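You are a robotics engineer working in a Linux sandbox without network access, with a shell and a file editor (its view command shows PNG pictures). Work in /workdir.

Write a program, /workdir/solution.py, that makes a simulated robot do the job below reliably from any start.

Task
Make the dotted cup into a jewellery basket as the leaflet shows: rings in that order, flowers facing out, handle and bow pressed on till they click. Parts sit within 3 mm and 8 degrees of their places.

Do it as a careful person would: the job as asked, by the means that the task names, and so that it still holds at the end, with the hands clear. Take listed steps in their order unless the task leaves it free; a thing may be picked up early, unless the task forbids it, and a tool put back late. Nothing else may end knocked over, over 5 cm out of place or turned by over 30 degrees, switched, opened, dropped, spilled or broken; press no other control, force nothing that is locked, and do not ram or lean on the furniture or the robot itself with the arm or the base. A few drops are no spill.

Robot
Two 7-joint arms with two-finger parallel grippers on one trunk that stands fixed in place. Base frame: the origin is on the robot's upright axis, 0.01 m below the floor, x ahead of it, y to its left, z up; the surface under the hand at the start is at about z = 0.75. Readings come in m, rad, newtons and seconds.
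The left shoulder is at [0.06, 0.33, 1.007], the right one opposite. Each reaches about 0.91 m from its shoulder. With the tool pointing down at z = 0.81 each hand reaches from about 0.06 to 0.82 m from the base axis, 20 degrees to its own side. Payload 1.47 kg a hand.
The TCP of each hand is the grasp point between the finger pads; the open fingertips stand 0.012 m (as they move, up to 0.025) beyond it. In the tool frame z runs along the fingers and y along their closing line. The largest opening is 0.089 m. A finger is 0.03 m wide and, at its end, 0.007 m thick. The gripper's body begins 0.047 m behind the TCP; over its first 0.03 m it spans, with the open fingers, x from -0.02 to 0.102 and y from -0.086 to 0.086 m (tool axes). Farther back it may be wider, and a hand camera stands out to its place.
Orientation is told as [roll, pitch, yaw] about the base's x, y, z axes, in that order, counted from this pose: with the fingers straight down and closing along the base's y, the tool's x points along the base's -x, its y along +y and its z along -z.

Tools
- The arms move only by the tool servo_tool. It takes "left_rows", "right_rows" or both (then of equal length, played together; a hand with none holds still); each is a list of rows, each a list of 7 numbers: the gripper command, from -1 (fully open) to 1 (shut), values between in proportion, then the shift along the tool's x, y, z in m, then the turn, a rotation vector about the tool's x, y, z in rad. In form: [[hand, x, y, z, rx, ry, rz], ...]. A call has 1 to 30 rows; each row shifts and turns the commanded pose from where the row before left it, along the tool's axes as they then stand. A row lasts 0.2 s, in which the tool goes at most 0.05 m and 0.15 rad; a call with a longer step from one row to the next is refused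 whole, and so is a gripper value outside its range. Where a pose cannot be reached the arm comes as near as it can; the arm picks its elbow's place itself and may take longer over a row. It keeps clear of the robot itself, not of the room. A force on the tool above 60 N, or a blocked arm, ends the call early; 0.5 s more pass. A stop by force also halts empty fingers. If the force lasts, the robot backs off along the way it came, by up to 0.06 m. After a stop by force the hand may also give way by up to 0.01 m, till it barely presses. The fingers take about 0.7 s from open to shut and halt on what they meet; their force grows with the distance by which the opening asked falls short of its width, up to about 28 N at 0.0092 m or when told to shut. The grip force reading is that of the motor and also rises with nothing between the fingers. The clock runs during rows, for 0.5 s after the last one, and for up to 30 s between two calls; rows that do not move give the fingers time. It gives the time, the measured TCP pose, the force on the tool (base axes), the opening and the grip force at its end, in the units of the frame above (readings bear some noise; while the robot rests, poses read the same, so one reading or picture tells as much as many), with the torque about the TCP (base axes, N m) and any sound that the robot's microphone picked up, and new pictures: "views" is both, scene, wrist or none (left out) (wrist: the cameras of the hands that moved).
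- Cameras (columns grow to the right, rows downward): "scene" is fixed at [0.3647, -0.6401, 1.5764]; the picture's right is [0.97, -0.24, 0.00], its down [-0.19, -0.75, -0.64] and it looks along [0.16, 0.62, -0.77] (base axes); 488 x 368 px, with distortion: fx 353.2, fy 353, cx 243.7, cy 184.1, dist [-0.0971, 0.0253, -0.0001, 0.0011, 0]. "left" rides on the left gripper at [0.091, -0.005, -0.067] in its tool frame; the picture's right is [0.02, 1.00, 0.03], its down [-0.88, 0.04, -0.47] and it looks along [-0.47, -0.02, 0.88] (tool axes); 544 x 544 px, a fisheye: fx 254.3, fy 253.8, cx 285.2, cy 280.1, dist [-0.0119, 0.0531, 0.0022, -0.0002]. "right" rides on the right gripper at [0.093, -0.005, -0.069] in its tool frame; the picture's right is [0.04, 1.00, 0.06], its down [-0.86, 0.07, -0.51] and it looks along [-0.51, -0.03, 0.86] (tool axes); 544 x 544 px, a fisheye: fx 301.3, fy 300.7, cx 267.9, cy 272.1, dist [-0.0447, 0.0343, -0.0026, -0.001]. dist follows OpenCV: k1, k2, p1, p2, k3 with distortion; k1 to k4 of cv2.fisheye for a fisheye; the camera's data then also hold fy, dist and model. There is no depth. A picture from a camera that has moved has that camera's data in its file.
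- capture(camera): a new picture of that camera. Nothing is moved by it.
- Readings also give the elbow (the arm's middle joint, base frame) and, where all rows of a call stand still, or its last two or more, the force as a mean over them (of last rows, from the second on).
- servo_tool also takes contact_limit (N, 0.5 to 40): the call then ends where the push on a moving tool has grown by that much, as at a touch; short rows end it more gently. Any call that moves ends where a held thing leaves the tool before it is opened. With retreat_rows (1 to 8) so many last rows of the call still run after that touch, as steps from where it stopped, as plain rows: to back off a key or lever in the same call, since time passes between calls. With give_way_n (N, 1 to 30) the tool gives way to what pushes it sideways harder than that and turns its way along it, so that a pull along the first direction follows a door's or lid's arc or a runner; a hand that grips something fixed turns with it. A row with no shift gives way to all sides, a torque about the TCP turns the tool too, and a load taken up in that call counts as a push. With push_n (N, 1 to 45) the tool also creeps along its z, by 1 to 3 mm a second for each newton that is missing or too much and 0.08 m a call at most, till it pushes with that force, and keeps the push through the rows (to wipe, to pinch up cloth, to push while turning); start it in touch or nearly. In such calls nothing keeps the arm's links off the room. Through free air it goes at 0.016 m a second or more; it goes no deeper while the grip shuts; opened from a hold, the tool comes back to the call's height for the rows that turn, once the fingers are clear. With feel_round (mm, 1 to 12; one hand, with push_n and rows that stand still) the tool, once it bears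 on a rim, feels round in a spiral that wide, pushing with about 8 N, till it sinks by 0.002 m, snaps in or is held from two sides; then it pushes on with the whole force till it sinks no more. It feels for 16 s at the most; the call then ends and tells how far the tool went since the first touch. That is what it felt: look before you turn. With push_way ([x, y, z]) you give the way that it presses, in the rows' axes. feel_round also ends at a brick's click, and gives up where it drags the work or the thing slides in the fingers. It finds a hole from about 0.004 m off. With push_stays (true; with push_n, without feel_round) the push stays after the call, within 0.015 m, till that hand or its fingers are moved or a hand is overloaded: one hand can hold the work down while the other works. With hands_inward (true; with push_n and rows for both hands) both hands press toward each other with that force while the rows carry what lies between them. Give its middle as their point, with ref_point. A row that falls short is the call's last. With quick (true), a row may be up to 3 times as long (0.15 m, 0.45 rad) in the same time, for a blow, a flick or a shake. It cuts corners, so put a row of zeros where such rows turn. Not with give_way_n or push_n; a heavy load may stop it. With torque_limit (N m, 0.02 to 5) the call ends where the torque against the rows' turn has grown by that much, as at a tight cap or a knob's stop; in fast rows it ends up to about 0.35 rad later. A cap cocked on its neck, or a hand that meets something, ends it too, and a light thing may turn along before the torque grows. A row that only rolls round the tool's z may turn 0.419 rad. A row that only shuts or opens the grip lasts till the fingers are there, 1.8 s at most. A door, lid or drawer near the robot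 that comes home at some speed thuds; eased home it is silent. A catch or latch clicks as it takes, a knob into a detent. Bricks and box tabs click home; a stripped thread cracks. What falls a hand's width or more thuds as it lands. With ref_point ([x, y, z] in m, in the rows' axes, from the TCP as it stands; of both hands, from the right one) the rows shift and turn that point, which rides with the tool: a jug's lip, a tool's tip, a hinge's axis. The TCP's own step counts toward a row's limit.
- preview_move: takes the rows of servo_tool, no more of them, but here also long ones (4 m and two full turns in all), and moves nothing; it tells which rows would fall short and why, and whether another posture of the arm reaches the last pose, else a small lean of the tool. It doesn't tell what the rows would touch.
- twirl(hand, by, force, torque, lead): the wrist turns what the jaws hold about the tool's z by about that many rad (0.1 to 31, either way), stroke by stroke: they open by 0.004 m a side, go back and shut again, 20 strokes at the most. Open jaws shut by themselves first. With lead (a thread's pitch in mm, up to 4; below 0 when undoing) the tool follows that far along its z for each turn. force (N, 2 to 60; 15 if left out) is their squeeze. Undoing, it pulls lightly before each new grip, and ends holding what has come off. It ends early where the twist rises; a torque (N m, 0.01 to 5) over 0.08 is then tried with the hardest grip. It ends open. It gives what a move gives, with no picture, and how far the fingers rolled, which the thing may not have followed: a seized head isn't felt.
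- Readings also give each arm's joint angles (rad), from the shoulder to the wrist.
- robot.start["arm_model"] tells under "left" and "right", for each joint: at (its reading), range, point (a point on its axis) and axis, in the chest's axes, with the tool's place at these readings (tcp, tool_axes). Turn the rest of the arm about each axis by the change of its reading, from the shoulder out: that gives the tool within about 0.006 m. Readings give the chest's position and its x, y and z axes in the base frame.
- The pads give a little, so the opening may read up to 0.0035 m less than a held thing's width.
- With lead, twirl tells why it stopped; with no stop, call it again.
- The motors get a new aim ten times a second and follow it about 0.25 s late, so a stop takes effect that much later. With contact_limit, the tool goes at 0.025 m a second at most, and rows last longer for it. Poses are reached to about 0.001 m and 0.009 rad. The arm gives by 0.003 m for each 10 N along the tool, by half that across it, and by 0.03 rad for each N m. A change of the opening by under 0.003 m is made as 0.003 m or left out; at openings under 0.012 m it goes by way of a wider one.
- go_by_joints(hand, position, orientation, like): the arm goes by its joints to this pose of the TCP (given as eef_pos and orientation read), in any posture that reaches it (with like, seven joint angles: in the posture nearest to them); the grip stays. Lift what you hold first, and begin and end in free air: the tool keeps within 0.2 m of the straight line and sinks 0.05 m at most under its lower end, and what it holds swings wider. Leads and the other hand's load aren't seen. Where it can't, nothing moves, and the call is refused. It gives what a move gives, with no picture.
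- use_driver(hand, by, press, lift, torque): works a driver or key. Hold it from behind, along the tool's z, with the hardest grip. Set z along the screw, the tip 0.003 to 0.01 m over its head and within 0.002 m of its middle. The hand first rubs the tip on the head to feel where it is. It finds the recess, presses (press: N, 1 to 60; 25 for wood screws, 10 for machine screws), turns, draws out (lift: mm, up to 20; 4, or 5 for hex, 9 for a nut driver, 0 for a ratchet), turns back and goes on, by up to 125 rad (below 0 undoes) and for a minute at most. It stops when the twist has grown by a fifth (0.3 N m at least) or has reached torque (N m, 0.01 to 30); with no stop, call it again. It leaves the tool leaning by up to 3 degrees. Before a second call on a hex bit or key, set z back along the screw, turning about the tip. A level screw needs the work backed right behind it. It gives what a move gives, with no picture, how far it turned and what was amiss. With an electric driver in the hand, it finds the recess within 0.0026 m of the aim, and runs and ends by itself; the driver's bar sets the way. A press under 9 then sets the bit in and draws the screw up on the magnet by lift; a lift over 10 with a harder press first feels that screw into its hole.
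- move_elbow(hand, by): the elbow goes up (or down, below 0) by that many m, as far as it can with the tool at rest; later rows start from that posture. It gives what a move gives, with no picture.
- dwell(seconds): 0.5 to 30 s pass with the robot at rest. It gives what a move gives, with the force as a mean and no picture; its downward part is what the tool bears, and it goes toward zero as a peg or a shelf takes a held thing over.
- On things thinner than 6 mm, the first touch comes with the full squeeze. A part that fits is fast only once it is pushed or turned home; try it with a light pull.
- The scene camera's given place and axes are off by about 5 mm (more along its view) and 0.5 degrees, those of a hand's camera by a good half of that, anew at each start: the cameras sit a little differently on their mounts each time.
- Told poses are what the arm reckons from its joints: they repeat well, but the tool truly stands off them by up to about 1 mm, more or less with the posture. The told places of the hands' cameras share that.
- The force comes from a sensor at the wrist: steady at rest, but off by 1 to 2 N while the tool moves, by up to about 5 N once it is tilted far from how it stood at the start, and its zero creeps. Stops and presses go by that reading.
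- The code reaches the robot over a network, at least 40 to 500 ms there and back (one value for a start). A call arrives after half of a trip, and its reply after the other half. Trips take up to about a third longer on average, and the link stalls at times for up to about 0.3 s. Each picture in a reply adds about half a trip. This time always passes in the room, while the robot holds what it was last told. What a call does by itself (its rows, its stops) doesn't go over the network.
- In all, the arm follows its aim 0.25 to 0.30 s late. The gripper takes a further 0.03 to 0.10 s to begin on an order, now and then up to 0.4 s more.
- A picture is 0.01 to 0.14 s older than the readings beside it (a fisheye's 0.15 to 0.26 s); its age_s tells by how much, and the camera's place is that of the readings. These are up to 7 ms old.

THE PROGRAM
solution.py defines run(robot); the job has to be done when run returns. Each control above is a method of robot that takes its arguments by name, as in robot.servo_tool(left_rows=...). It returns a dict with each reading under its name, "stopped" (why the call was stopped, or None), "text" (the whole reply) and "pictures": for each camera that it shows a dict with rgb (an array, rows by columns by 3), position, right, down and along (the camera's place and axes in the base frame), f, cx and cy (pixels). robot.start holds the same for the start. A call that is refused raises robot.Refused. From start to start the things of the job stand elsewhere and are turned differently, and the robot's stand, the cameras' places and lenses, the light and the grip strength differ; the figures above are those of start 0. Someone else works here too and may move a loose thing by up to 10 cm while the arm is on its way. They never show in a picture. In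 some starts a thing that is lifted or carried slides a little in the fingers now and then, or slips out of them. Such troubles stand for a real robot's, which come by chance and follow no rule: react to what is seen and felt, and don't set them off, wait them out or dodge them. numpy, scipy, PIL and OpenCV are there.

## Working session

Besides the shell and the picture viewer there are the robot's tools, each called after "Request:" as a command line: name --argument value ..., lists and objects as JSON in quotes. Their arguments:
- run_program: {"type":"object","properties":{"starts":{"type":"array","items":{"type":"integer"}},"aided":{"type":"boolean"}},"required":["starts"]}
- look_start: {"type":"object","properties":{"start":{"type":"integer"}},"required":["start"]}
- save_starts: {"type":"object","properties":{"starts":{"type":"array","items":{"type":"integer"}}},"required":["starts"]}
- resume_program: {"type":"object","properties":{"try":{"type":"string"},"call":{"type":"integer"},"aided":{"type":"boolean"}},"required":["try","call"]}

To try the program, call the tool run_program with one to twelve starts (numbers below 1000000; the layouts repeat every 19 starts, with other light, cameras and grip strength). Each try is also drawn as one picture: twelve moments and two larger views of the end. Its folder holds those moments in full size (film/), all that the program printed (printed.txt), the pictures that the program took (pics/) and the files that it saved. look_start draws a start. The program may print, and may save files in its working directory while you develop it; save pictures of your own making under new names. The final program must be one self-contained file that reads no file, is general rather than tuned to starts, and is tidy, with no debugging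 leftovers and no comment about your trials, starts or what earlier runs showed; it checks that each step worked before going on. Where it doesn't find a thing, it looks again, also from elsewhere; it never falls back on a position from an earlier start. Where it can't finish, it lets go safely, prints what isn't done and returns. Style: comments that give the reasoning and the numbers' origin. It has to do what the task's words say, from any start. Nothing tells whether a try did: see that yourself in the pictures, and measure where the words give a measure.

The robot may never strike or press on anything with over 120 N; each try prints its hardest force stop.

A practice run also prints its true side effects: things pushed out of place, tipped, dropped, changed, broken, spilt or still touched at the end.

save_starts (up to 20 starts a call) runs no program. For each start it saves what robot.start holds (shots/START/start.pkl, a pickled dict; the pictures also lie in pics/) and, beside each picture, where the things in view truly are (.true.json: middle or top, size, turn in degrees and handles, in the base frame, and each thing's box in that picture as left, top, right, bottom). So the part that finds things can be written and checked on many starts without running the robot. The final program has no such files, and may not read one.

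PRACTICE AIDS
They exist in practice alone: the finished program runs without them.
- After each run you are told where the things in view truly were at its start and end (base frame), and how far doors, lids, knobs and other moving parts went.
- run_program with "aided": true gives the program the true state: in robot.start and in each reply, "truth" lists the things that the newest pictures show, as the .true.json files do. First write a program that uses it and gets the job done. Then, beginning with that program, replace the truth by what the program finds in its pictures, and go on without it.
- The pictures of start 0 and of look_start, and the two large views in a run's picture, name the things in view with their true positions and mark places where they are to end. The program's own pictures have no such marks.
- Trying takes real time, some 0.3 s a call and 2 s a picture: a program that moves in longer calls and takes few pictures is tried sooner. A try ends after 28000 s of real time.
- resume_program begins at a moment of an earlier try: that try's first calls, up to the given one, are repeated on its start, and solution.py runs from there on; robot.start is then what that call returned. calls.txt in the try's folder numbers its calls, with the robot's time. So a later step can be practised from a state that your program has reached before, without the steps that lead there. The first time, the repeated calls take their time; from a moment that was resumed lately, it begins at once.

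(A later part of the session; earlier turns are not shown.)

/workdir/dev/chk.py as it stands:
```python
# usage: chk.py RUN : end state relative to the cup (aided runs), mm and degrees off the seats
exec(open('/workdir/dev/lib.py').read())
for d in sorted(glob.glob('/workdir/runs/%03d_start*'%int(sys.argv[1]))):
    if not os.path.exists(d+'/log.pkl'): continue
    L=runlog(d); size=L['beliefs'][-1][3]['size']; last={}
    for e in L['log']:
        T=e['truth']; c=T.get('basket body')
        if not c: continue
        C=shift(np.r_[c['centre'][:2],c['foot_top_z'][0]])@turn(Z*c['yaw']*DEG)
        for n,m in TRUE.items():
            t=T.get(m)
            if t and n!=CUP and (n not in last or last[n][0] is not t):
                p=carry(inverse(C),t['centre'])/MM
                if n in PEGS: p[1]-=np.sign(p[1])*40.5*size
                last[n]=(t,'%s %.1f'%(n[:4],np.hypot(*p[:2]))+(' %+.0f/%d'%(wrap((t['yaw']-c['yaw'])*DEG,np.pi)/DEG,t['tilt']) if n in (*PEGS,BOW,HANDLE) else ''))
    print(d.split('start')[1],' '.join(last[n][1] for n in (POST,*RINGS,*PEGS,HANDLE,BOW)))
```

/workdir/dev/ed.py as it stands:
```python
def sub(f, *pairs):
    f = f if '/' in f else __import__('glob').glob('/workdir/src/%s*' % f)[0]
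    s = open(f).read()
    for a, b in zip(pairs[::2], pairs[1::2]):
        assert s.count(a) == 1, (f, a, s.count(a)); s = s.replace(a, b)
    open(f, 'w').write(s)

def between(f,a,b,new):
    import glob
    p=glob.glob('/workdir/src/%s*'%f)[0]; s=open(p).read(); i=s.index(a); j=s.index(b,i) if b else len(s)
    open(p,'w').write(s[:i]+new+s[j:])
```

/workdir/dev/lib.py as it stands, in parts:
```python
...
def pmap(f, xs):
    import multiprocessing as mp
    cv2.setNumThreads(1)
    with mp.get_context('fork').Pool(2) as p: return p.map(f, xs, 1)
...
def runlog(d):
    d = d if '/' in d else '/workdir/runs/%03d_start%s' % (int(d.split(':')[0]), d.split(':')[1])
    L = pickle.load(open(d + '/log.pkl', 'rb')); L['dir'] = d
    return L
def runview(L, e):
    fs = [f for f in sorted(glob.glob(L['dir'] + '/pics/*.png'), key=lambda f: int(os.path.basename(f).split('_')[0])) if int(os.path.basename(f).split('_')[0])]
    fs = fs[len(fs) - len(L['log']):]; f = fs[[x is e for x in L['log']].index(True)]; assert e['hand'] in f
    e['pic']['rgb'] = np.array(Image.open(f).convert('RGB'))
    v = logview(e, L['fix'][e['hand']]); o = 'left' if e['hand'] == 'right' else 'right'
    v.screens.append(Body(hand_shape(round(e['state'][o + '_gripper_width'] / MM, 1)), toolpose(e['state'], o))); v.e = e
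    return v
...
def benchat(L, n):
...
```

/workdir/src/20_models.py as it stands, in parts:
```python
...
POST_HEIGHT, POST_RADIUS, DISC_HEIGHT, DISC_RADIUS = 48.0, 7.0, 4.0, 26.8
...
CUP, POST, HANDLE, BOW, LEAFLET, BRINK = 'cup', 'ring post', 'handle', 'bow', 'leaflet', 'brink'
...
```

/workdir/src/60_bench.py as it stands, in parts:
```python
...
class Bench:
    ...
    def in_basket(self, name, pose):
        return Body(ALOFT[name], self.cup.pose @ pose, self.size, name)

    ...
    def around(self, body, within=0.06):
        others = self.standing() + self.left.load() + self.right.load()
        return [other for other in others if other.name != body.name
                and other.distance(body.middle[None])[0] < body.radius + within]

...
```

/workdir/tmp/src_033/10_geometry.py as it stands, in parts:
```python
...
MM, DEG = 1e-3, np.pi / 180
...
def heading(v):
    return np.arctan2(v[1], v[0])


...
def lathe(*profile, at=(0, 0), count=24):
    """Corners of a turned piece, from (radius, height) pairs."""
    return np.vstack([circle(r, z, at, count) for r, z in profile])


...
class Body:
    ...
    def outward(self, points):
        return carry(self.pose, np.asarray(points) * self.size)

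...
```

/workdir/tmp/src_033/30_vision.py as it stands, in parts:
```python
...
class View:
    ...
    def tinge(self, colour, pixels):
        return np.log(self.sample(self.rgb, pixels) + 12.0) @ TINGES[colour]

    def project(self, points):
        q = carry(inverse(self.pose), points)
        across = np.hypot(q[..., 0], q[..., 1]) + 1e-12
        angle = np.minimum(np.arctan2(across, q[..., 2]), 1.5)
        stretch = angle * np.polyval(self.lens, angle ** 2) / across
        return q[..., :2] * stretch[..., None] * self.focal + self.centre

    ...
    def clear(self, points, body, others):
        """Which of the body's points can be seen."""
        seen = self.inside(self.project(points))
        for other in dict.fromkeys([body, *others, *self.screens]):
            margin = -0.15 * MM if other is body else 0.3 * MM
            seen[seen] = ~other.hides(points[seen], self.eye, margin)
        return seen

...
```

Request:
run_program --starts '[333,338,344,345,346,347,348,349,352,356,357,358]' --aided true

```text
start 333: the program ran to its end; ended at 2133 s after 1382 calls; force stops 0; side effects: none; picture: runs/035_start333/film.png
truly, at the start (base frame, m): basket body middle [0.722, 0.083, 0.763], turned -76.0 degrees; ring post middle [0.839, 0.26, 0.767], turned 60.0 degrees; wide gold ring middle [0.737, 0.194, 0.754], turned 77.0 degrees; blue stone ring middle [0.666, 0.199, 0.754], turned -78.0 degrees; red stone ring middle [0.742, 0.264, 0.754], turned -44.0 degrees; wide silver ring middle [0.671, 0.269, 0.754], turned -17.0 degrees; white flower peg middle [0.573, -0.278, 0.746], turned -33.0 degrees; yellow flower peg middle [0.666, -0.138, 0.748], turned 163.0 degrees; arched handle middle [0.748, -0.143, 0.791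], turned -91.0 degrees; white bow middle [0.738, -0.256, 0.748], turned -15.0 degrees; trim board middle [0.714, -0.182, 0.751], turned -91.0 degrees
truly, at the end (base frame, m): basket body middle [0.46, 0.0, 0.763], turned -89.0 degrees; ring post middle [0.459, 0.0, 0.767], turned -89.0 degrees; red stone ring middle [0.46, 0.001, 0.762], turned -103.0 degrees; wide silver ring middle [0.477, 0.015, 0.75], turned -48.0 degrees; white flower peg middle [0.573, -0.278, 0.746], turned -33.0 degrees; yellow flower peg middle [0.666, -0.138, 0.748], turned 163.0 degrees; arched handle middle [0.748, -0.143, 0.791], turned -91.0 degrees; white bow middle [0.738, -0.256, 0.748], turned -15.0 degrees
truly, parts that move: teal box left side turns from 90 (shut) to 0 (open) degrees: -0 at the start, -0 to -0 on the way, -0 at the end
Setback: the silver ring slipped out of the fingers.
Setback: the silver ring is nowhere to be seen.
Setback: the silver ring is nowhere to be seen.
Setback: the silver ring is nowhere to be seen.
Setback: the silver ring is nowhere to be seen.
Setback: no hand can take the silver ring as it lies.
Setback: the silver ring is nowhere to be seen.
Setback: the silver ring is nowhere to be seen.
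Cannot go on: the silver ring is nowhere to be seen.
Not in place: silver ring, white flower peg, yellow flower peg, handle, bow.

start 338: the program ran to its end; ended at 1250 s after 806 calls; force stops 0; side effects: none; picture: runs/035_start338/film.png
truly, at the start (base frame, m): basket body middle [0.748, -0.297, 0.766], turned -130.0 degrees; ring post middle [0.827, -0.074, 0.769], turned 46.0 degrees; wide gold ring middle [0.674, -0.044, 0.756], turned -82.0 degrees; blue stone ring middle [0.756, 0.016, 0.756], turned 88.0 degrees; red stone ring middle [0.685, 0.027, 0.756], turned 113.0 degrees; wide silver ring middle [0.745, -0.055, 0.756], turned -40.0 degrees; white flower peg middle [0.51, -0.554, 0.751], turned 33.0 degrees; yellow flower peg middle [0.773, -0.408, 0.756], turned -61.0 degrees; arched handle middle [0.678, -0.48, 0.794], turned -103.0 degrees; white bow middle [0.692, -0.417, 0.75], turned -3.0 degrees; trim board middle [0.641, -0.513, 0.753], turned -103.0 degrees; ring board middle [0.766, 0.014, 0.749], turned -99.0 degrees
truly, at the end (base frame, m): basket body middle [0.479, -0.041, 0.766], turned -88.0 degrees; ring post middle [0.479, -0.041, 0.769], turned -116.0 degrees; red stone ring middle [0.479, -0.04, 0.764], turned 89.0 degrees; wide silver ring middle [0.479, -0.041, 0.77], turned 19.0 degrees; white flower peg middle [0.437, -0.043, 0.792], turned -87.0 degrees; yellow flower peg middle [0.52, -0.039, 0.792], turned 93.0 degrees; arched handle middle [0.479, -0.041, 0.817], turned 92.0 degrees; white bow middle [0.479, -0.041, 0.867], turned 92.0 degrees; trim board middle [0.641, -0.513, 0.753], turned -103.0 degrees
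The basket is finished.

start 344: the program ran to its end; ended at 1212 s after 697 calls; force stops 0; side effects: none; picture: runs/035_start344/film.png
truly, at the start (base frame, m): basket body middle [0.689, -0.093, 0.758], turned -87.0 degrees; ring post middle [0.755, 0.164, 0.762], turned 15.0 degrees; wide gold ring middle [0.703, 0.149, 0.749], turned -80.0 degrees; blue stone ring middle [0.634, 0.157, 0.749], turned -80.0 degrees; red stone ring middle [0.695, 0.079, 0.749], turned 132.0 degrees; wide silver ring middle [0.625, 0.088, 0.749], turned 138.0 degrees; white flower peg middle [0.512, -0.332, 0.743], turned 125.0 degrees; yellow flower peg middle [0.599, -0.365, 0.743], turned -126.0 degrees; arched handle middle [0.664, -0.267, 0.786], turned -112.0 degrees; white bow middle [0.671, -0.338, 0.743], turned 166.0 degrees; ring board middle [0.713, 0.148, 0.742], turned -97.0 degrees; trim board middle [0.624, -0.293, 0.746], turned -112.0 degrees
truly, at the end (base frame, m): basket body middle [0.42, -0.001, 0.758], turned -89.0 degrees; ring post middle [0.419, -0.001, 0.762], turned 91.0 degrees; wide silver ring middle [0.419, -0.002, 0.763], turned 128.0 degrees; white flower peg middle [0.379, -0.001, 0.784], turned -90.0 degrees; yellow flower peg middle [0.46, 0.0, 0.784], turned 92.0 degrees; arched handle middle [0.42, -0.001, 0.808], turned 91.0 degrees; white bow middle [0.42, -0.001, 0.857], turned -89.0 degrees; trim board middle [0.624, -0.293, 0.746], turned -112.0 degrees
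The basket is finished.

start 345: the program ran to its end; ended at 1471 s after 932 calls; force stops 0; side effects: none; picture: runs/035_start345/film.png
truly, at the start (base frame, m): basket body middle [0.717, -0.238, 0.761], turned -97.0 degrees; ring post middle [0.794, -0.046, 0.764], turned 109.0 degrees; wide gold ring middle [0.722, 0.056, 0.75], turned 70.0 degrees; blue stone ring middle [0.706, -0.016, 0.75], turned 86.0 degrees; red stone ring middle [0.65, 0.073, 0.75], turned 119.0 degrees; wide silver ring middle [0.633, 0.0, 0.75], turned 138.0 degrees; white flower peg middle [0.441, -0.481, 0.75], turned 130.0 degrees; yellow flower peg middle [0.606, -0.504, 0.745], turned 54.0 degrees; arched handle middle [0.631, -0.52, 0.79], turned -110.0 degrees; white bow middle [0.51, -0.562, 0.745], turned -99.0 degrees; trim board middle [0.588, -0.549, 0.748], turned -110.0 degrees
truly, at the end (base frame, m): basket body middle [0.443, -0.02, 0.761], turned -89.0 degrees; ring post middle [0.443, -0.02, 0.764], turned -84.0 degrees; wide silver ring middle [0.442, -0.02, 0.765], turned 170.0 degrees; white flower peg middle [0.4, -0.021, 0.787], turned -90.0 degrees; yellow flower peg middle [0.486, -0.02, 0.787], turned 91.0 degrees; arched handle middle [0.443, -0.02, 0.814], turned 91.0 degrees; white bow middle [0.443, -0.02, 0.866], turned -89.0 degrees; trim board middle [0.588, -0.549, 0.748], turned -110.0 degrees
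Setback: the cup slipped out of the fingers.
Setback: the bow slipped out of the fingers.
The basket is finished.

start 346: the program ran to its end; ended at 1221 s after 740 calls; force stops 0; side effects: none; picture: runs/035_start346/film.png
truly, at the start (base frame, m): basket body middle [0.712, -0.04, 0.776], turned -84.0 degrees; ring post middle [0.688, 0.332, 0.78], turned -58.0 degrees; wide gold ring middle [0.629, 0.25, 0.766], turned -105.0 degrees; blue stone ring middle [0.7, 0.22, 0.766], turned 91.0 degrees; red stone ring middle [0.599, 0.18, 0.766], turned -51.0 degrees; wide silver ring middle [0.668, 0.15, 0.766], turned 160.0 degrees; white flower peg middle [0.427, -0.299, 0.76], turned 2.0 degrees; yellow flower peg middle [0.581, -0.403, 0.76], turned -62.0 degrees; arched handle middle [0.62, -0.263, 0.806], turned -109.0 degrees; white bow middle [0.572, -0.237, 0.76], turned 27.0 degrees; trim board middle [0.578, -0.294, 0.763], turned -109.0 degrees; ring board middle [0.708, 0.215, 0.758], turned -114.0 degrees
truly, at the end (base frame, m): basket body middle [0.411, -0.002, 0.776], turned -88.0 degrees; ring post middle [0.411, -0.002, 0.78], turned -100.0 degrees; wide silver ring middle [0.41, -0.002, 0.781], turned 144.0 degrees; white flower peg middle [0.368, -0.003, 0.804], turned -89.0 degrees; yellow flower peg middle [0.455, -0.001, 0.804], turned 91.0 degrees; arched handle middle [0.411, -0.002, 0.83], turned 92.0 degrees; white bow middle [0.411, -0.002, 0.883], turned -88.0 degrees; trim board middle [0.578, -0.294, 0.763], turned -109.0 degrees
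The basket is finished.

start 347: the program ran to its end; ended at 1364 s after 830 calls; force stops 0; side effects: none; picture: runs/035_start347/film.png
truly, at the start (base frame, m): basket body middle [0.685, 0.124, 0.757], turned -96.0 degrees; ring post middle [0.812, 0.378, 0.76], turned 45.0 degrees; wide gold ring middle [0.692, 0.336, 0.747], turned 91.0 degrees; blue stone ring middle [0.627, 0.262, 0.747], turned 107.0 degrees; red stone ring middle [0.697, 0.267, 0.747], turned -19.0 degrees; wide silver ring middle [0.622, 0.331, 0.747], turned 176.0 degrees; white flower peg middle [0.513, -0.19, 0.747], turned 16.0 degrees; yellow flower peg middle [0.81, -0.132, 0.742], turned 49.0 degrees; arched handle middle [0.703, -0.161, 0.784], turned -103.0 degrees; white bow middle [0.627, -0.292, 0.742], turned 165.0 degrees; trim board middle [0.667, -0.194, 0.745], turned -103.0 degrees
truly, at the end (base frame, m): basket body middle [0.43, -0.001, 0.757], turned -89.0 degrees; ring post middle [0.43, -0.002, 0.76], turned -150.0 degrees; wide gold ring middle [0.429, -0.002, 0.743], turned 45.0 degrees; blue stone ring middle [0.43, -0.001, 0.749], turned 47.0 degrees; red stone ring middle [0.43, -0.001, 0.755], turned -62.0 degrees; wide silver ring middle [0.43, -0.001, 0.761], turned 116.0 degrees; white flower peg middle [0.39, -0.002, 0.782], turned -87.0 degrees; yellow flower peg middle [0.471, 0.0, 0.782], turned 92.0 degrees; arched handle middle [0.43, -0.001, 0.807], turned 91.0 degrees; white bow middle [0.43, -0.001, 0.856], turned -89.0 degrees
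The basket is finished.

start 348: the program ran to its end; ended at 1343 s after 836 calls; force stops 0; side effects: none; picture: runs/035_start348/film.png
truly, at the start (base frame, m): basket body middle [0.713, 0.106, 0.765], turned -53.0 degrees; ring post middle [0.733, 0.307, 0.768], turned -95.0 degrees; wide gold ring middle [0.581, 0.347, 0.756], turned -70.0 degrees; blue stone ring middle [0.646, 0.361, 0.756], turned -50.0 degrees; red stone ring middle [0.66, 0.296, 0.756], turned 169.0 degrees; wide silver ring middle [0.595, 0.282, 0.756], turned -10.0 degrees; white flower peg middle [0.643, -0.296, 0.756], turned 138.0 degrees; yellow flower peg middle [0.707, -0.146, 0.751], turned 102.0 degrees; arched handle middle [0.786, -0.172, 0.791], turned -112.0 degrees; white bow middle [0.704, -0.255, 0.751], turned 82.0 degrees; ring board middle [0.656, 0.363, 0.749], turned -78.0 degrees; trim board middle [0.747, -0.198, 0.754], turned -112.0 degrees
truly, at the end (base frame, m): basket body middle [0.429, 0.02, 0.765], turned -90.0 degrees; ring post middle [0.429, 0.02, 0.768], turned -133.0 degrees; wide gold ring middle [0.43, 0.02, 0.752], turned -110.0 degrees; blue stone ring middle [0.43, 0.021, 0.758], turned -96.0 degrees; red stone ring middle [0.431, 0.02, 0.763], turned 75.0 degrees; wide silver ring middle [0.428, 0.021, 0.769], turned -92.0 degrees; white flower peg middle [0.391, 0.021, 0.789], turned -93.0 degrees; yellow flower peg middle [0.467, 0.02, 0.789], turned 89.0 degrees; arched handle middle [0.429, 0.02, 0.812], turned -90.0 degrees; white bow middle [0.429, 0.02, 0.859], turned -89.0 degrees; ring board middle [0.656, 0.363, 0.749], turned -78.0 degrees
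Setback: the ring post slipped out of the fingers.
The basket is finished.

start 349: the program ran to its end; ended at 1526 s after 985 calls; force stops 0; side effects: none; picture: runs/035_start349/film.png
truly, at the start (base frame, m): basket body middle [0.711, 0.067, 0.759], turned -120.0 degrees; ring post middle [0.754, 0.362, 0.763], turned 77.0 degrees; wide gold ring middle [0.661, 0.311, 0.75], turned -81.0 degrees; blue stone ring middle [0.613, 0.228, 0.75], turned -47.0 degrees; red stone ring middle [0.678, 0.246, 0.75], turned 161.0 degrees; wide silver ring middle [0.596, 0.294, 0.75], turned 8.0 degrees; white flower peg middle [0.581, -0.299, 0.75], turned -47.0 degrees; yellow flower peg middle [0.701, -0.169, 0.745], turned -167.0 degrees; arched handle middle [0.747, -0.189, 0.786], turned -85.0 degrees; white bow middle [0.634, -0.139, 0.745], turned 138.0 degrees; trim board middle [0.723, -0.23, 0.748], turned -85.0 degrees
truly, at the end (base frame, m): basket body middle [0.423, 0.0, 0.759], turned -90.0 degrees; ring post middle [0.423, 0.0, 0.763], turned 47.0 degrees; wide silver ring middle [0.423, 0.0, 0.764], turned -37.0 degrees; white flower peg middle [0.385, 0.001, 0.784], turned -91.0 degrees; yellow flower peg middle [0.462, -0.001, 0.784], turned 89.0 degrees; arched handle middle [0.423, 0.0, 0.808], turned 90.0 degrees; white bow middle [0.423, 0.0, 0.855], turned -90.0 degrees; ring board middle [0.67, 0.313, 0.743], turned -75.0 degrees
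Setback: the white flower peg slipped out of the fingers.
Setback: the white flower peg slipped out of the fingers.
The basket is finished.

start 352: the program ran to its end; ended at 1602 s after 965 calls; force stops 0; side effects: none; picture: runs/035_start352/film.png
truly, at the start (base frame, m): basket body middle [0.722, 0.083, 0.763], turned -76.0 degrees; ring post middle [0.839, 0.26, 0.767], turned 60.0 degrees; wide gold ring middle [0.737, 0.194, 0.754], turned 77.0 degrees; blue stone ring middle [0.666, 0.199, 0.754], turned -78.0 degrees; red stone ring middle [0.742, 0.264, 0.754], turned -44.0 degrees; wide silver ring middle [0.671, 0.269, 0.754], turned -17.0 degrees; white flower peg middle [0.573, -0.279, 0.746], turned -42.0 degrees; yellow flower peg middle [0.666, -0.138, 0.748], turned 163.0 degrees; arched handle middle [0.748, -0.143, 0.791], turned -91.0 degrees; white bow middle [0.738, -0.256, 0.748], turned -15.0 degrees; ring board middle [0.752, 0.264, 0.747], turned -94.0 degrees; trim board middle [0.714, -0.182, 0.751], turned -91.0 degrees
truly, at the end (base frame, m): basket body middle [0.461, -0.002, 0.763], turned -87.0 degrees; ring post middle [0.461, -0.002, 0.767], turned -88.0 degrees; wide silver ring middle [0.462, 0.0, 0.768], turned -68.0 degrees; white flower peg middle [0.42, -0.005, 0.789], turned -86.0 degrees; yellow flower peg middle [0.502, 0.0, 0.789], turned 93.0 degrees; arched handle middle [0.461, -0.002, 0.814], turned -87.0 degrees; white bow middle [0.461, -0.002, 0.863], turned 93.0 degrees
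Setback: the cup slipped out of the fingers.
Setback: the silver ring slipped out of the fingers.
Setback: the yellow flower peg slipped out of the fingers.
Setback: the handle met something above the basket.
The basket is finished.

start 356: the program ran to its end; ended at 1205 s after 747 calls; force stops 0; side effects: none; picture: runs/035_start356/film.png
truly, at the start (base frame, m): basket body middle [0.779, -0.019, 0.76], turned -108.0 degrees; ring post middle [0.715, 0.346, 0.763], turned -124.0 degrees; wide gold ring middle [0.681, 0.3, 0.751], turned -104.0 degrees; blue stone ring middle [0.659, 0.237, 0.751], turned -103.0 degrees; red stone ring middle [0.744, 0.278, 0.751], turned 109.0 degrees; wide silver ring middle [0.722, 0.215, 0.751], turned 138.0 degrees; white flower peg middle [0.61, -0.136, 0.751], turned 155.0 degrees; yellow flower peg middle [0.683, -0.34, 0.746], turned -83.0 degrees; arched handle middle [0.709, -0.238, 0.786], turned -89.0 degrees; white bow middle [0.782, -0.299, 0.745], turned 51.0 degrees; white t-shirt middle [0.523, -0.753, 0.763], its own corners (two of the hem, then the upper outer ends) [[0.583, -0.778, 0.737], [0.565, -0.688, 0.737], [0.538, -0.658, 0.737], [0.557, -0.839, 0.737]], the middle of its top edge [0.426, -0.72, 0.737], 20% lying open
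truly, at the end (base frame, m): basket body middle [0.452, -0.001, 0.76], turned -88.0 degrees; ring post middle [0.452, -0.002, 0.763], turned -121.0 degrees; wide gold ring middle [0.451, -0.002, 0.747], turned -150.0 degrees; blue stone ring middle [0.452, -0.001, 0.753], turned -141.0 degrees; red stone ring middle [0.452, -0.002, 0.758], turned 36.0 degrees; wide silver ring middle [0.452, -0.001, 0.764], turned 82.0 degrees; white flower peg middle [0.413, -0.003, 0.784], turned -87.0 degrees; yellow flower peg middle [0.49, 0.001, 0.784], turned 93.0 degrees; arched handle middle [0.452, -0.001, 0.807], turned 92.0 degrees; white bow middle [0.452, -0.001, 0.854], turned -87.0 degrees; trim board middle [0.683, -0.277, 0.748], turned -89.0 degrees
The basket is finished.

start 357: the program ran to its end; ended at 1574 s after 876 calls; force stops 0; side effects: none; picture: runs/035_start357/film.png
truly, at the start (base frame, m): basket body middle [0.748, -0.297, 0.766], turned -130.0 degrees; ring post middle [0.827, -0.074, 0.769], turned 46.0 degrees; wide gold ring middle [0.674, -0.044, 0.756], turned -82.0 degrees; blue stone ring middle [0.756, 0.016, 0.756], turned 88.0 degrees; red stone ring middle [0.685, 0.027, 0.756], turned 113.0 degrees; wide silver ring middle [0.745, -0.055, 0.756], turned -40.0 degrees; white flower peg middle [0.51, -0.554, 0.751], turned 33.0 degrees; yellow flower peg middle [0.773, -0.408, 0.756], turned -61.0 degrees; arched handle middle [0.678, -0.48, 0.794], turned -103.0 degrees; white bow middle [0.692, -0.417, 0.75], turned -3.0 degrees; trim board middle [0.641, -0.513, 0.753], turned -103.0 degrees
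truly, at the end (base frame, m): basket body middle [0.48, -0.04, 0.766], turned -89.0 degrees; ring post middle [0.48, -0.041, 0.769], turned -120.0 degrees; red stone ring middle [0.48, -0.041, 0.764], turned 87.0 degrees; wide silver ring middle [0.479, -0.041, 0.77], turned -113.0 degrees; white flower peg middle [0.439, -0.042, 0.792], turned -87.0 degrees; yellow flower peg middle [0.521, -0.039, 0.792], turned 93.0 degrees; arched handle middle [0.48, -0.04, 0.817], turned 91.0 degrees; white bow middle [0.48, -0.04, 0.867], turned 91.0 degrees; trim board middle [0.641, -0.513, 0.753], turned -103.0 degrees
Setback: the cup is not where it was.
The basket is finished.

start 358: the program ran to its end; ended at 1585 s after 820 calls; force stops 0; side effects: none; picture: runs/035_start358/film.png
truly, at the start (base frame, m): basket body middle [0.708, -0.108, 0.76], turned -126.0 degrees; ring post middle [0.857, 0.207, 0.764], turned 33.0 degrees; wide gold ring middle [0.662, 0.193, 0.751], turned 52.0 degrees; blue stone ring middle [0.718, 0.156, 0.751], turned 72.0 degrees; red stone ring middle [0.756, 0.213, 0.751], turned 95.0 degrees; wide silver ring middle [0.699, 0.25, 0.751], turned -41.0 degrees; white flower peg middle [0.519, -0.303, 0.746], turned 129.0 degrees; yellow flower peg middle [0.733, -0.237, 0.746], turned -115.0 degrees; arched handle middle [0.664, -0.298, 0.787], turned -95.0 degrees; white bow middle [0.623, -0.279, 0.746], turned -88.0 degrees; trim board middle [0.634, -0.335, 0.749], turned -95.0 degrees
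truly, at the end (base frame, m): basket body middle [0.418, -0.02, 0.76], turned -89.0 degrees; ring post middle [0.418, -0.019, 0.764], turned -130.0 degrees; red stone ring middle [0.418, -0.02, 0.759], turned 38.0 degrees; wide silver ring middle [0.42, -0.018, 0.765], turned -91.0 degrees; white flower peg middle [0.379, -0.02, 0.785], turned -90.0 degrees; yellow flower peg middle [0.458, -0.019, 0.785], turned 90.0 degrees; arched handle middle [0.418, -0.02, 0.809], turned 92.0 degrees; white bow middle [0.418, -0.02, 0.856], turned -88.0 degrees; trim board middle [0.634, -0.335, 0.749], turned -95.0 degrees
The basket is finished.
```

```bash
cd /workdir; python3 dev/chk.py 35; cat dev/slips.py; python3 dev/slips.py 23 | cut -c1-170; cat dev/drop.py; cat tmp/dropcfg.py
```

```text
333 ring 1.0 gold 1.0 silv 22.7 red  1.0 blue 0.0 whit 287.9 +56/99 yell 215.5 +72/90 hand 321.5 -2/3 bow 377.9 +74/90
338 ring 0.0 gold 1.0 silv 0.0 red  1.0 blue 1.0 whit 0.8 +1/8 yell 0.7 +1/8 hand 0.0 +0/0 bow 0.0 +0/0
344 ring 1.0 gold 1.4 silv 1.4 red  1.0 blue 1.0 whit 0.8 -1/8 yell 0.7 +1/6 hand 0.0 +0/0 bow 0.0 +0/0
345 ring 0.0 gold 2.0 silv 1.0 red  1.0 blue 1.0 whit 0.3 -1/8 yell 0.8 +0/8 hand 0.0 +0/0 bow 0.0 +0/0
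346 ring 0.0 gold 1.0 silv 1.0 red  1.0 blue 1.4 whit 1.1 -1/8 yell 0.5 -1/8 hand 0.0 +0/0 bow 0.0 +0/0
347 ring 1.0 gold 1.4 silv 0.0 red  0.0 blue 0.0 whit 0.7 +2/8 yell 0.5 +1/8 hand 0.0 +0/0 bow 0.0 +0/0
348 ring 0.0 gold 1.0 silv 1.4 red  2.0 blue 1.4 whit 1.1 -3/8 yell 0.5 -1/8 hand 0.0 +0/0 bow 0.0 +1/0
349 ring 0.0 gold 1.0 silv 0.0 red  1.4 blue 1.0 whit 1.6 -1/7 yell 1.0 -1/8 hand 0.0 +0/0 bow 0.0 +0/0
352 ring 0.0 gold 1.4 silv 2.2 red  2.0 blue 1.4 whit 0.9 +1/8 yell 0.2 +0/8 hand 0.0 +0/0 bow 0.0 +0/0
356 ring 1.0 gold 1.4 silv 0.0 red  1.0 blue 0.0 whit 0.7 +1/8 yell 0.9 +1/8 hand 0.0 +0/0 bow 0.0 +1/0
357 ring 1.0 gold 1.0 silv 1.4 red  1.0 blue 1.4 whit 1.3 +2/8 yell 0.5 +2/8 hand 0.0 +0/0 bow 0.0 +0/0
358 ring 1.0 gold 1.4 silv 2.8 red  0.0 blue 2.2 whit 0.8 -1/8 yell 0.6 -1/8 hand 0.0 +1/0 bow 0.0 +1/0
exec(open('/workdir/dev/lib.py').read())
import re
for d in sorted(glob.glob('/workdir/runs/0[12][0-9]_start*')+glob.glob('/workdir/runs/0[3-9][0-9]_start*')):
    if int(d.split('/')[-1][:3])<int(sys.argv[1]) or not os.path.exists(d+'/notes.txt') or '/024_' in d: continue
    ev=re.findall(r'^(\d+): SETBACK the (.*) slipped',open(d+'/notes.txt').read(),re.M)
    if not ev: continue
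    L=runlog(d)
    for n,name in ev:
        cs=[c for c in L['calls'] if int(n)-1<=c[0]<=int(n)+2]; c=[c for c in cs if c[0]==int(n)][0]
        h=c[4].get('hand') or ('left' if 'left_rows' in c[4] else 'right')
        print(d.split('/')[-1],n,name[:8],'/'.join(c[2].split('/')[-5:-1]),[[round(x[5][k+'_gripper_width']*1000) for k in ('left','right')] for x in cs],h[0],np.round(c[5][h+'_eef_pos'],2))
023_start196 354 blue sto install/bring/go/travel [[21, 89], [0, 89], [0, 89], [0, 89]] l [0.55 0.14 0.84]
023_start196 504 red ston install/bring/go/travel [[21, 89], [0, 89], [0, 89], [0, 89]] l [0.59 0.18 0.83]
023_start196 651 red ston make_basket/persist/install/insert [[20, 89], [0, 89], [0, 89], [0, 89]] l [ 0.38 -0.    0.81]
025_start210 101 cup fetch_cup/move_cup/set_down/glide [[0, 89], [0, 89], [0, 89]] l [0.37 0.   0.8 ]
026_start302 450 silver r install/bring/go/travel [[24, 89], [0, 89], [0, 89], [0, 89]] l [0.44 0.08 0.85]
026_start303 104 cup fetch_cup/move_cup/set_down/glide [[0, 89], [0, 89], [0, 89]] l [0.41 0.03 0.83]
026_start303 647 yellow f install/pick_up/take/rise [[89, 8], [89, 0], [89, 0], [89, 0]] r [ 0.42 -0.22  0.82]
026_start305 524 white fl install/bring/go/travel [[89, 8], [89, 0], [89, 0], [89, 0]] r [ 0.45 -0.12  0.85]
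026_start306 349 blue sto put_on/persist/install/insert [[22, 89], [14, 89], [14, 89], [14, 89]] l [0.38 0.   0.79]
029_start309 212 ring pos persist/install/bring/rise [[0, 89], [0, 89], [0, 89]] l [0.81 0.38 0.85]
029_start309 401 blue sto install/bring/go/travel [[22, 89], [0, 89], [0, 89], [0, 89]] l [0.43 0.02 0.83]
029_start313 463 silver r install/bring/go/travel [[20, 88], [0, 88], [0, 88], [0, 88]] l [ 0.38 -0.    0.83]
029_start313 741 yellow f install/bring/go/travel [[89, 8], [89, 0], [89, 0], [89, 0]] r [ 0.45 -0.    0.86]
031_start310 356 blue sto install/bring/go/travel [[21, 89], [0, 89], [0, 89], [0, 89]] l [0.56 0.15 0.84]
031_start310 410 blue sto put_on/persist/install/insert [[21, 89], [0, 89], [0, 89], [0, 89]] l [ 0.38 -0.    0.82]
031_start325 534 yellow f install/bring/go/travel [[89, 8], [89, 0], [89, 0], [89, 0]] r [ 0.41 -0.01  0.87]
031_start326 96 cup fetch_cup/move_cup/set_down/glide [[89, 5], [89, 0], [89, 0], [89, 0]] r [0.34 0.   0.81]
031_start326 346 blue sto install/pick_up/take/rise [[89, 24], [89, 0], [89, 0], [89, 0]] r [ 0.7  -0.02  0.81]
031_start326 544 white fl install/bring/go/travel [[89, 8], [89, 0], [89, 0], [89, 0]] r [ 0.47 -0.24  0.87]
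031_start329 214 ring pos install/bring/go/travel [[13, 88], [0, 88], [0, 88], [0, 88]] l [0.4  0.   0.86]
033_start321 355 blue sto install/bring/go/travel [[24, 88], [0, 89], [0, 88], [0, 88]] l [0.55 0.22 0.84]
033_start321 450 red ston install/bring/go/travel [[24, 88], [0, 88], [0, 88], [0, 88]] l [0.47 0.07 0.85]
033_start321 807 bow set_down/bring/go/travel [[0, 18], [0, 0], [0, 0], [0, 0]] r [ 0.53 -0.18  0.9 ]
033_start321 848 bow persist/install/pick_up/take [[89, 50], [89, 27], [89, 0], [89, 0]] r [ 0.64 -0.17  0.79]
033_start333 467 silver r install/bring/go/travel [[22, 89], [0, 89], [0, 89], [0, 89]] l [0.64 0.23 0.83]
033_start333 654 yellow f install/bring/go/travel [[88, 8], [88, 0], [88, 0], [88, 0]] r [ 0.41 -0.15  0.85]
035_start333 472 silver r install/bring/go/travel [[22, 89], [0, 89], [0, 89], [0, 89]] l [ 0.46 -0.    0.84]
035_start345 100 cup persist/fetch_cup/set_down/glide [[89, 0], [89, 0], [89, 0]] r [ 0.49 -0.09  0.81]
035_start345 798 bow pick_up/set_down/bring/rise [[0, 0], [0, 0], [0, 0]] r [ 0.51 -0.56  0.86]
035_start348 220 ring pos install/bring/go/travel [[13, 89], [0, 89], [0, 89], [0, 89]] l [0.61 0.12 0.87]
035_start349 526 white fl install/bring/go/travel [[88, 8], [88, 0], [88, 0], [88, 0]] r [ 0.52 -0.14  0.86]
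035_start349 569 white fl set_down/bring/go/travel [[88, 21], [88, 0], [88, 0], [88, 0]] r [ 0.54 -0.21  0.86]
035_start352 107 cup persist/fetch_cup/set_down/glide [[0, 89], [0, 89], [0, 89]] l [0.51 0.03 0.81]
035_start352 519 silver r install/bring/go/travel [[22, 89], [0, 89], [0, 89], [0, 89]] l [0.61 0.14 0.84]
035_start352 702 yellow f install/bring/go/travel [[89, 8], [89, 0], [89, 0], [89, 0]] r [ 0.5  -0.    0.91]
spied_run = run
def run(robot):
    global bring
    rng = np.random.default_rng(int(abs(robot.start['pictures']['left']['cx']) * 1000)); todo = set(DROP); plain = bring
    def bring(arm, pose, hover):
        if arm.held.name in todo:
            todo.discard(arm.held.name); a, b = arm.aim, above(pose @ arm.grasp, hover)
            for _ in range(20):
                u = rng.uniform(*SHARE); t = shift((b - a)[:3, 3] * u + Z * 0.02) @ a @ turn(rotvec(inverse(a) @ b) * u)
                try: arm.go(t); break
                except Setback as e:
                    if not arm.held: raise
            NOTE('DROP', arm.held.name, arm.load()[0].middle)
            arm.jaws(arm.opening + 0.012, 2); arm.bench.settle(); arm.jaws(0)
        plain(arm, pose, hover)
    try: spied_run(robot)
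    finally: bring = plain
DROP = (POST, 'gold ring', *PEGS, HANDLE, BOW); SHARE = (0.25, 0.8)
```

```bash
cd /workdir && cat dev/see.py; python3 - <<'E'
exec(open('/workdir/dev/lib.py').read())
L=runlog('35:333')
print([(e['n'],e['hand'][0],e['where'].split('/')[-2]) for e in L['log'] if 470<e['n']<530])
E
sed -n '/^472/,/^600/p' runs/035_start333/notes.txt | head -20 | cut -c1-150
```

```text
# usage: see.py RUN:START name n1,n2,.. [px] [pad] [raw]   (n or n@m: belief at call m)
exec(open('/workdir/dev/lib.py').read())
L=runlog(sys.argv[1]); px=int(sys.argv[4]) if len(sys.argv)>4 else 320; pad=int(sys.argv[5]) if len(sys.argv)>5 else 30; ims=[]
for x in sys.argv[3].split(','):
    n,m=(x.split('@')*2)[:2]; e=[e for e in L['log'] if e['n']==int(n)][0]; v=runview(L,e); B=belief(L,int(m))
    c=[b for k,b in B.items() if k.startswith(sys.argv[2])]
    near=[b for b in B.values() if c and b not in c and b.distance(c[0].middle[None])[0]<0.06]
    ims.append(overlay(v,c+near,centre=c,px=px,pad=pad,label=n+' '+e['hand'],draw=len(sys.argv)<7) if c else cv2.resize(v.raw,(px,px),interpolation=cv2.INTER_AREA))
tile(ims,'/workdir/tmp/a.png',min(len(ims),1600//px))
[(480, 'r', 'basket_views'), (483, 'r', 'basket_views'), (488, 'r', 'basket_views'), (491, 'r', 'search'), (494, 'r', 'search'), (497, 'r', 'search'), (501, 'l', 'inspect'), (505, 'l', 'inspect'), (509, 'l', 'inspect'), (515, 'l', 'survey'), (518, 'l', 'survey'), (522, 'l', 'survey'), (526, 'l', 'survey'), (529, 'l', 'survey')]
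472: SETBACK the silver ring slipped out of the fingers
488: review cup 0.82 [ 0.61 -0.12  0.01] -88.75
488: review ring post 0.84 [-0.07 -0.43  4.14] [-0.02 -0.01  0.  ]
488: sits silver ring 0.84 [ 0.52  0.91 -6.  ]
497: locate silver ring 0.68 [0.66 0.19 0.75]
509: inspect silver ring 0.31 [0.66 0.2  0.75]
558: locate silver ring 0.47 [ 0.58 -0.07  0.75]
569: inspect silver ring 0.22 [ 0.59 -0.08  0.75]
615: locate silver ring 0.46 [0.74 0.27 0.76]
626: inspect silver ring 0.24 [0.73 0.26 0.76]
626: SETBACK the silver ring is nowhere to be seen
638: locate silver ring 0.69 [0.84 0.61 0.76]
648: inspect silver ring 0.14 [0.84 0.61 0.75]
697: locate silver ring 0.51 [0.62 0.15 0.76]
709: inspect silver ring 0.33 [0.61 0.16 0.75]
761: locate silver ring 0.42 [0.73 0.2  0.76]
772: inspect silver ring 0.29 [0.73 0.19 0.76]
772: SETBACK the silver ring is nowhere to be seen
785: locate silver ring 0.62 [ 0.63 -0.11  0.75]
799: inspect silver ring 0.27 [ 0.64 -0.11  0.75]
```

```bash
cd /workdir && python3 dev/see.py 35:333 cup 480,483,488 520 5 raw
```

```text
(no output)
```

View /workdir/tmp/a.png

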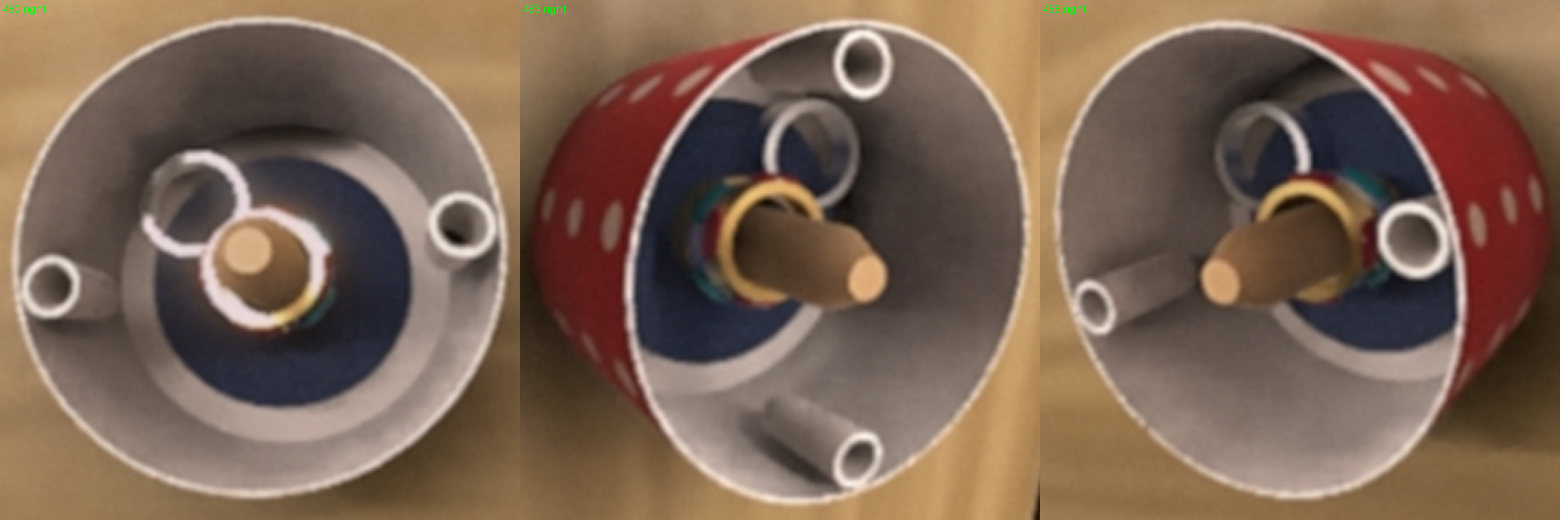

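```bash
cd /workdir && cat > tmp/e.py <<'E'
exec(open('dev/ed.py').read())
s=open('src/60_bench.py').read()
s+='''
    def stray(self, views):
        """The heading from the post to something that covers its dark disc in all the views, or None."""
        post = self.in_basket(POST, self.seated[POST])
        points = post.outward(lathe(*[(radius, DISC_HEIGHT) for radius in range(15, 26)], count=96) * MM)
        pale = np.full((len(views), len(points)), np.inf)
        for row, view in zip(pale, views):
            seen = view.clear(points, post, self.around(post))
            if seen.any():
                dark = view.tinge('black', view.project(points[seen]))
                row[seen] = np.median(dark) - dark
        covered = (pale > 0.4).all(0) & (np.isfinite(pale).sum(0) > 1)
        NOTE('stray', covered.mean() * 100, (np.isfinite(pale).sum(0) > 1).mean())
        return heading(points[covered].mean(0) - post.middle) if covered.mean() > 0.015 else None
'''
open('src/60_bench.py','w').write(s)
E
python3 tmp/e.py; cat > dev/e6.py <<'E'
exec(open('/workdir/dev/lib.py').read())
got=[]
def NOTE(*a):
    if a[0]=='stray': got.append('%.1f/%.2f'%a[1:])
def one(d):
    L=runlog(d); es=[e for e in L['log'] if 'basket_views' in e['where']]; got.clear(); out=d[-12:]
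    for k in range(0,len(es)-2,3):
        b=benchat(L,es[k+2]['n'])
        if POST not in b.seated or es[k+2]['n']-es[k]['n']>16: continue
        h=b.stray([runview(L,e) for e in es[k:k+3]]); out+=' %d[%d]:%s%s'%(es[k]['n'],len(b.seated),got[-1],'' if h is None else ' H%.0f'%(h/DEG))
    return out
print('\n'.join(pmap(one,[d for r in sys.argv[1:] for d in sorted(glob.glob('/workdir/runs/%s_start*'%r))])))
E
python3 dev/e6.py 035 033 | cut -c1-220
```

```text
035_start333 252[1]:0.0/0.94 279[1]:0.0/0.94 480[4]:2.8/0.79 H38
035_start338 259[1]:0.0/0.81 290[1]:0.0/0.95 797[9]:0.2/0.89
035_start344 251[1]:0.0/0.93 684[9]:0.1/0.84
035_start345 568[6]:0.0/0.66 915[9]:0.0/0.89
035_start346 249[1]:0.0/0.96 278[1]:0.0/0.95 490[5]:0.3/0.81 727[9]:0.2/0.81
035_start347 256[1]:0.0/0.94 285[1]:0.0/0.94 819[9]:0.1/0.78
035_start348 286[1]:0.0/0.94 312[1]:0.0/0.93 572[6]:0.2/0.66 825[9]:0.6/0.80
035_start349 253[1]:0.0/0.94 283[1]:0.0/0.93 755[7]:0.0/0.67 972[9]:0.1/0.72
035_start352 291[1]:0.0/0.93 322[1]:0.0/0.95 590[5]:0.0/0.79 956[9]:0.0/0.83
035_start356 512[6]:0.0/0.69 737[9]:0.0/0.80
035_start357 341[1]:0.0/0.86 372[1]:0.0/0.94 489[3]:0.0/0.92 599[5]:0.3/0.79 866[9]:0.6/0.85
035_start358 251[1]:0.0/0.93 282[1]:0.0/0.94 493[5]:0.0/0.79 811[9]:0.2/0.83
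033_start321 243[1]:0.0/0.93 270[1]:0.0/0.95 566[5]:0.3/0.79 926[9]:0.5/0.76
033_start330 708[9]:0.0/0.66
033_start331 242[1]:0.0/0.89 269[1]:0.0/0.91 296[1]:0.0/0.91 507[5]:0.0/0.78 845[9]:0.0/0.67
033_start332 696[9]:0.1/0.73
033_start333 247[1]:0.0/0.93 274[1]:0.0/0.93
033_start334 265[1]:0.0/0.92 294[1]:0.0/0.93 797[9]:0.0/0.66
033_start335 308[1]:0.0/0.91 338[1]:0.0/0.93 557[5]:0.0/0.79 819[9]:0.3/0.67
033_start336 781[9]:0.0/0.75
033_start337 254[1]:0.0/0.94 284[1]:0.0/0.92 561[6]:0.1/0.66 845[9]:0.0/0.60 855[9]:0.0/0.59
033_start338
033_start339 243[1]:0.0/0.92 272[1]:0.0/0.93 644[7]:0.0/0.65 810[9]:0.4/0.69
033_start340 333[1]:0.0/0.94 359[1]:0.0/0.96 835[9]:0.1/0.70
```

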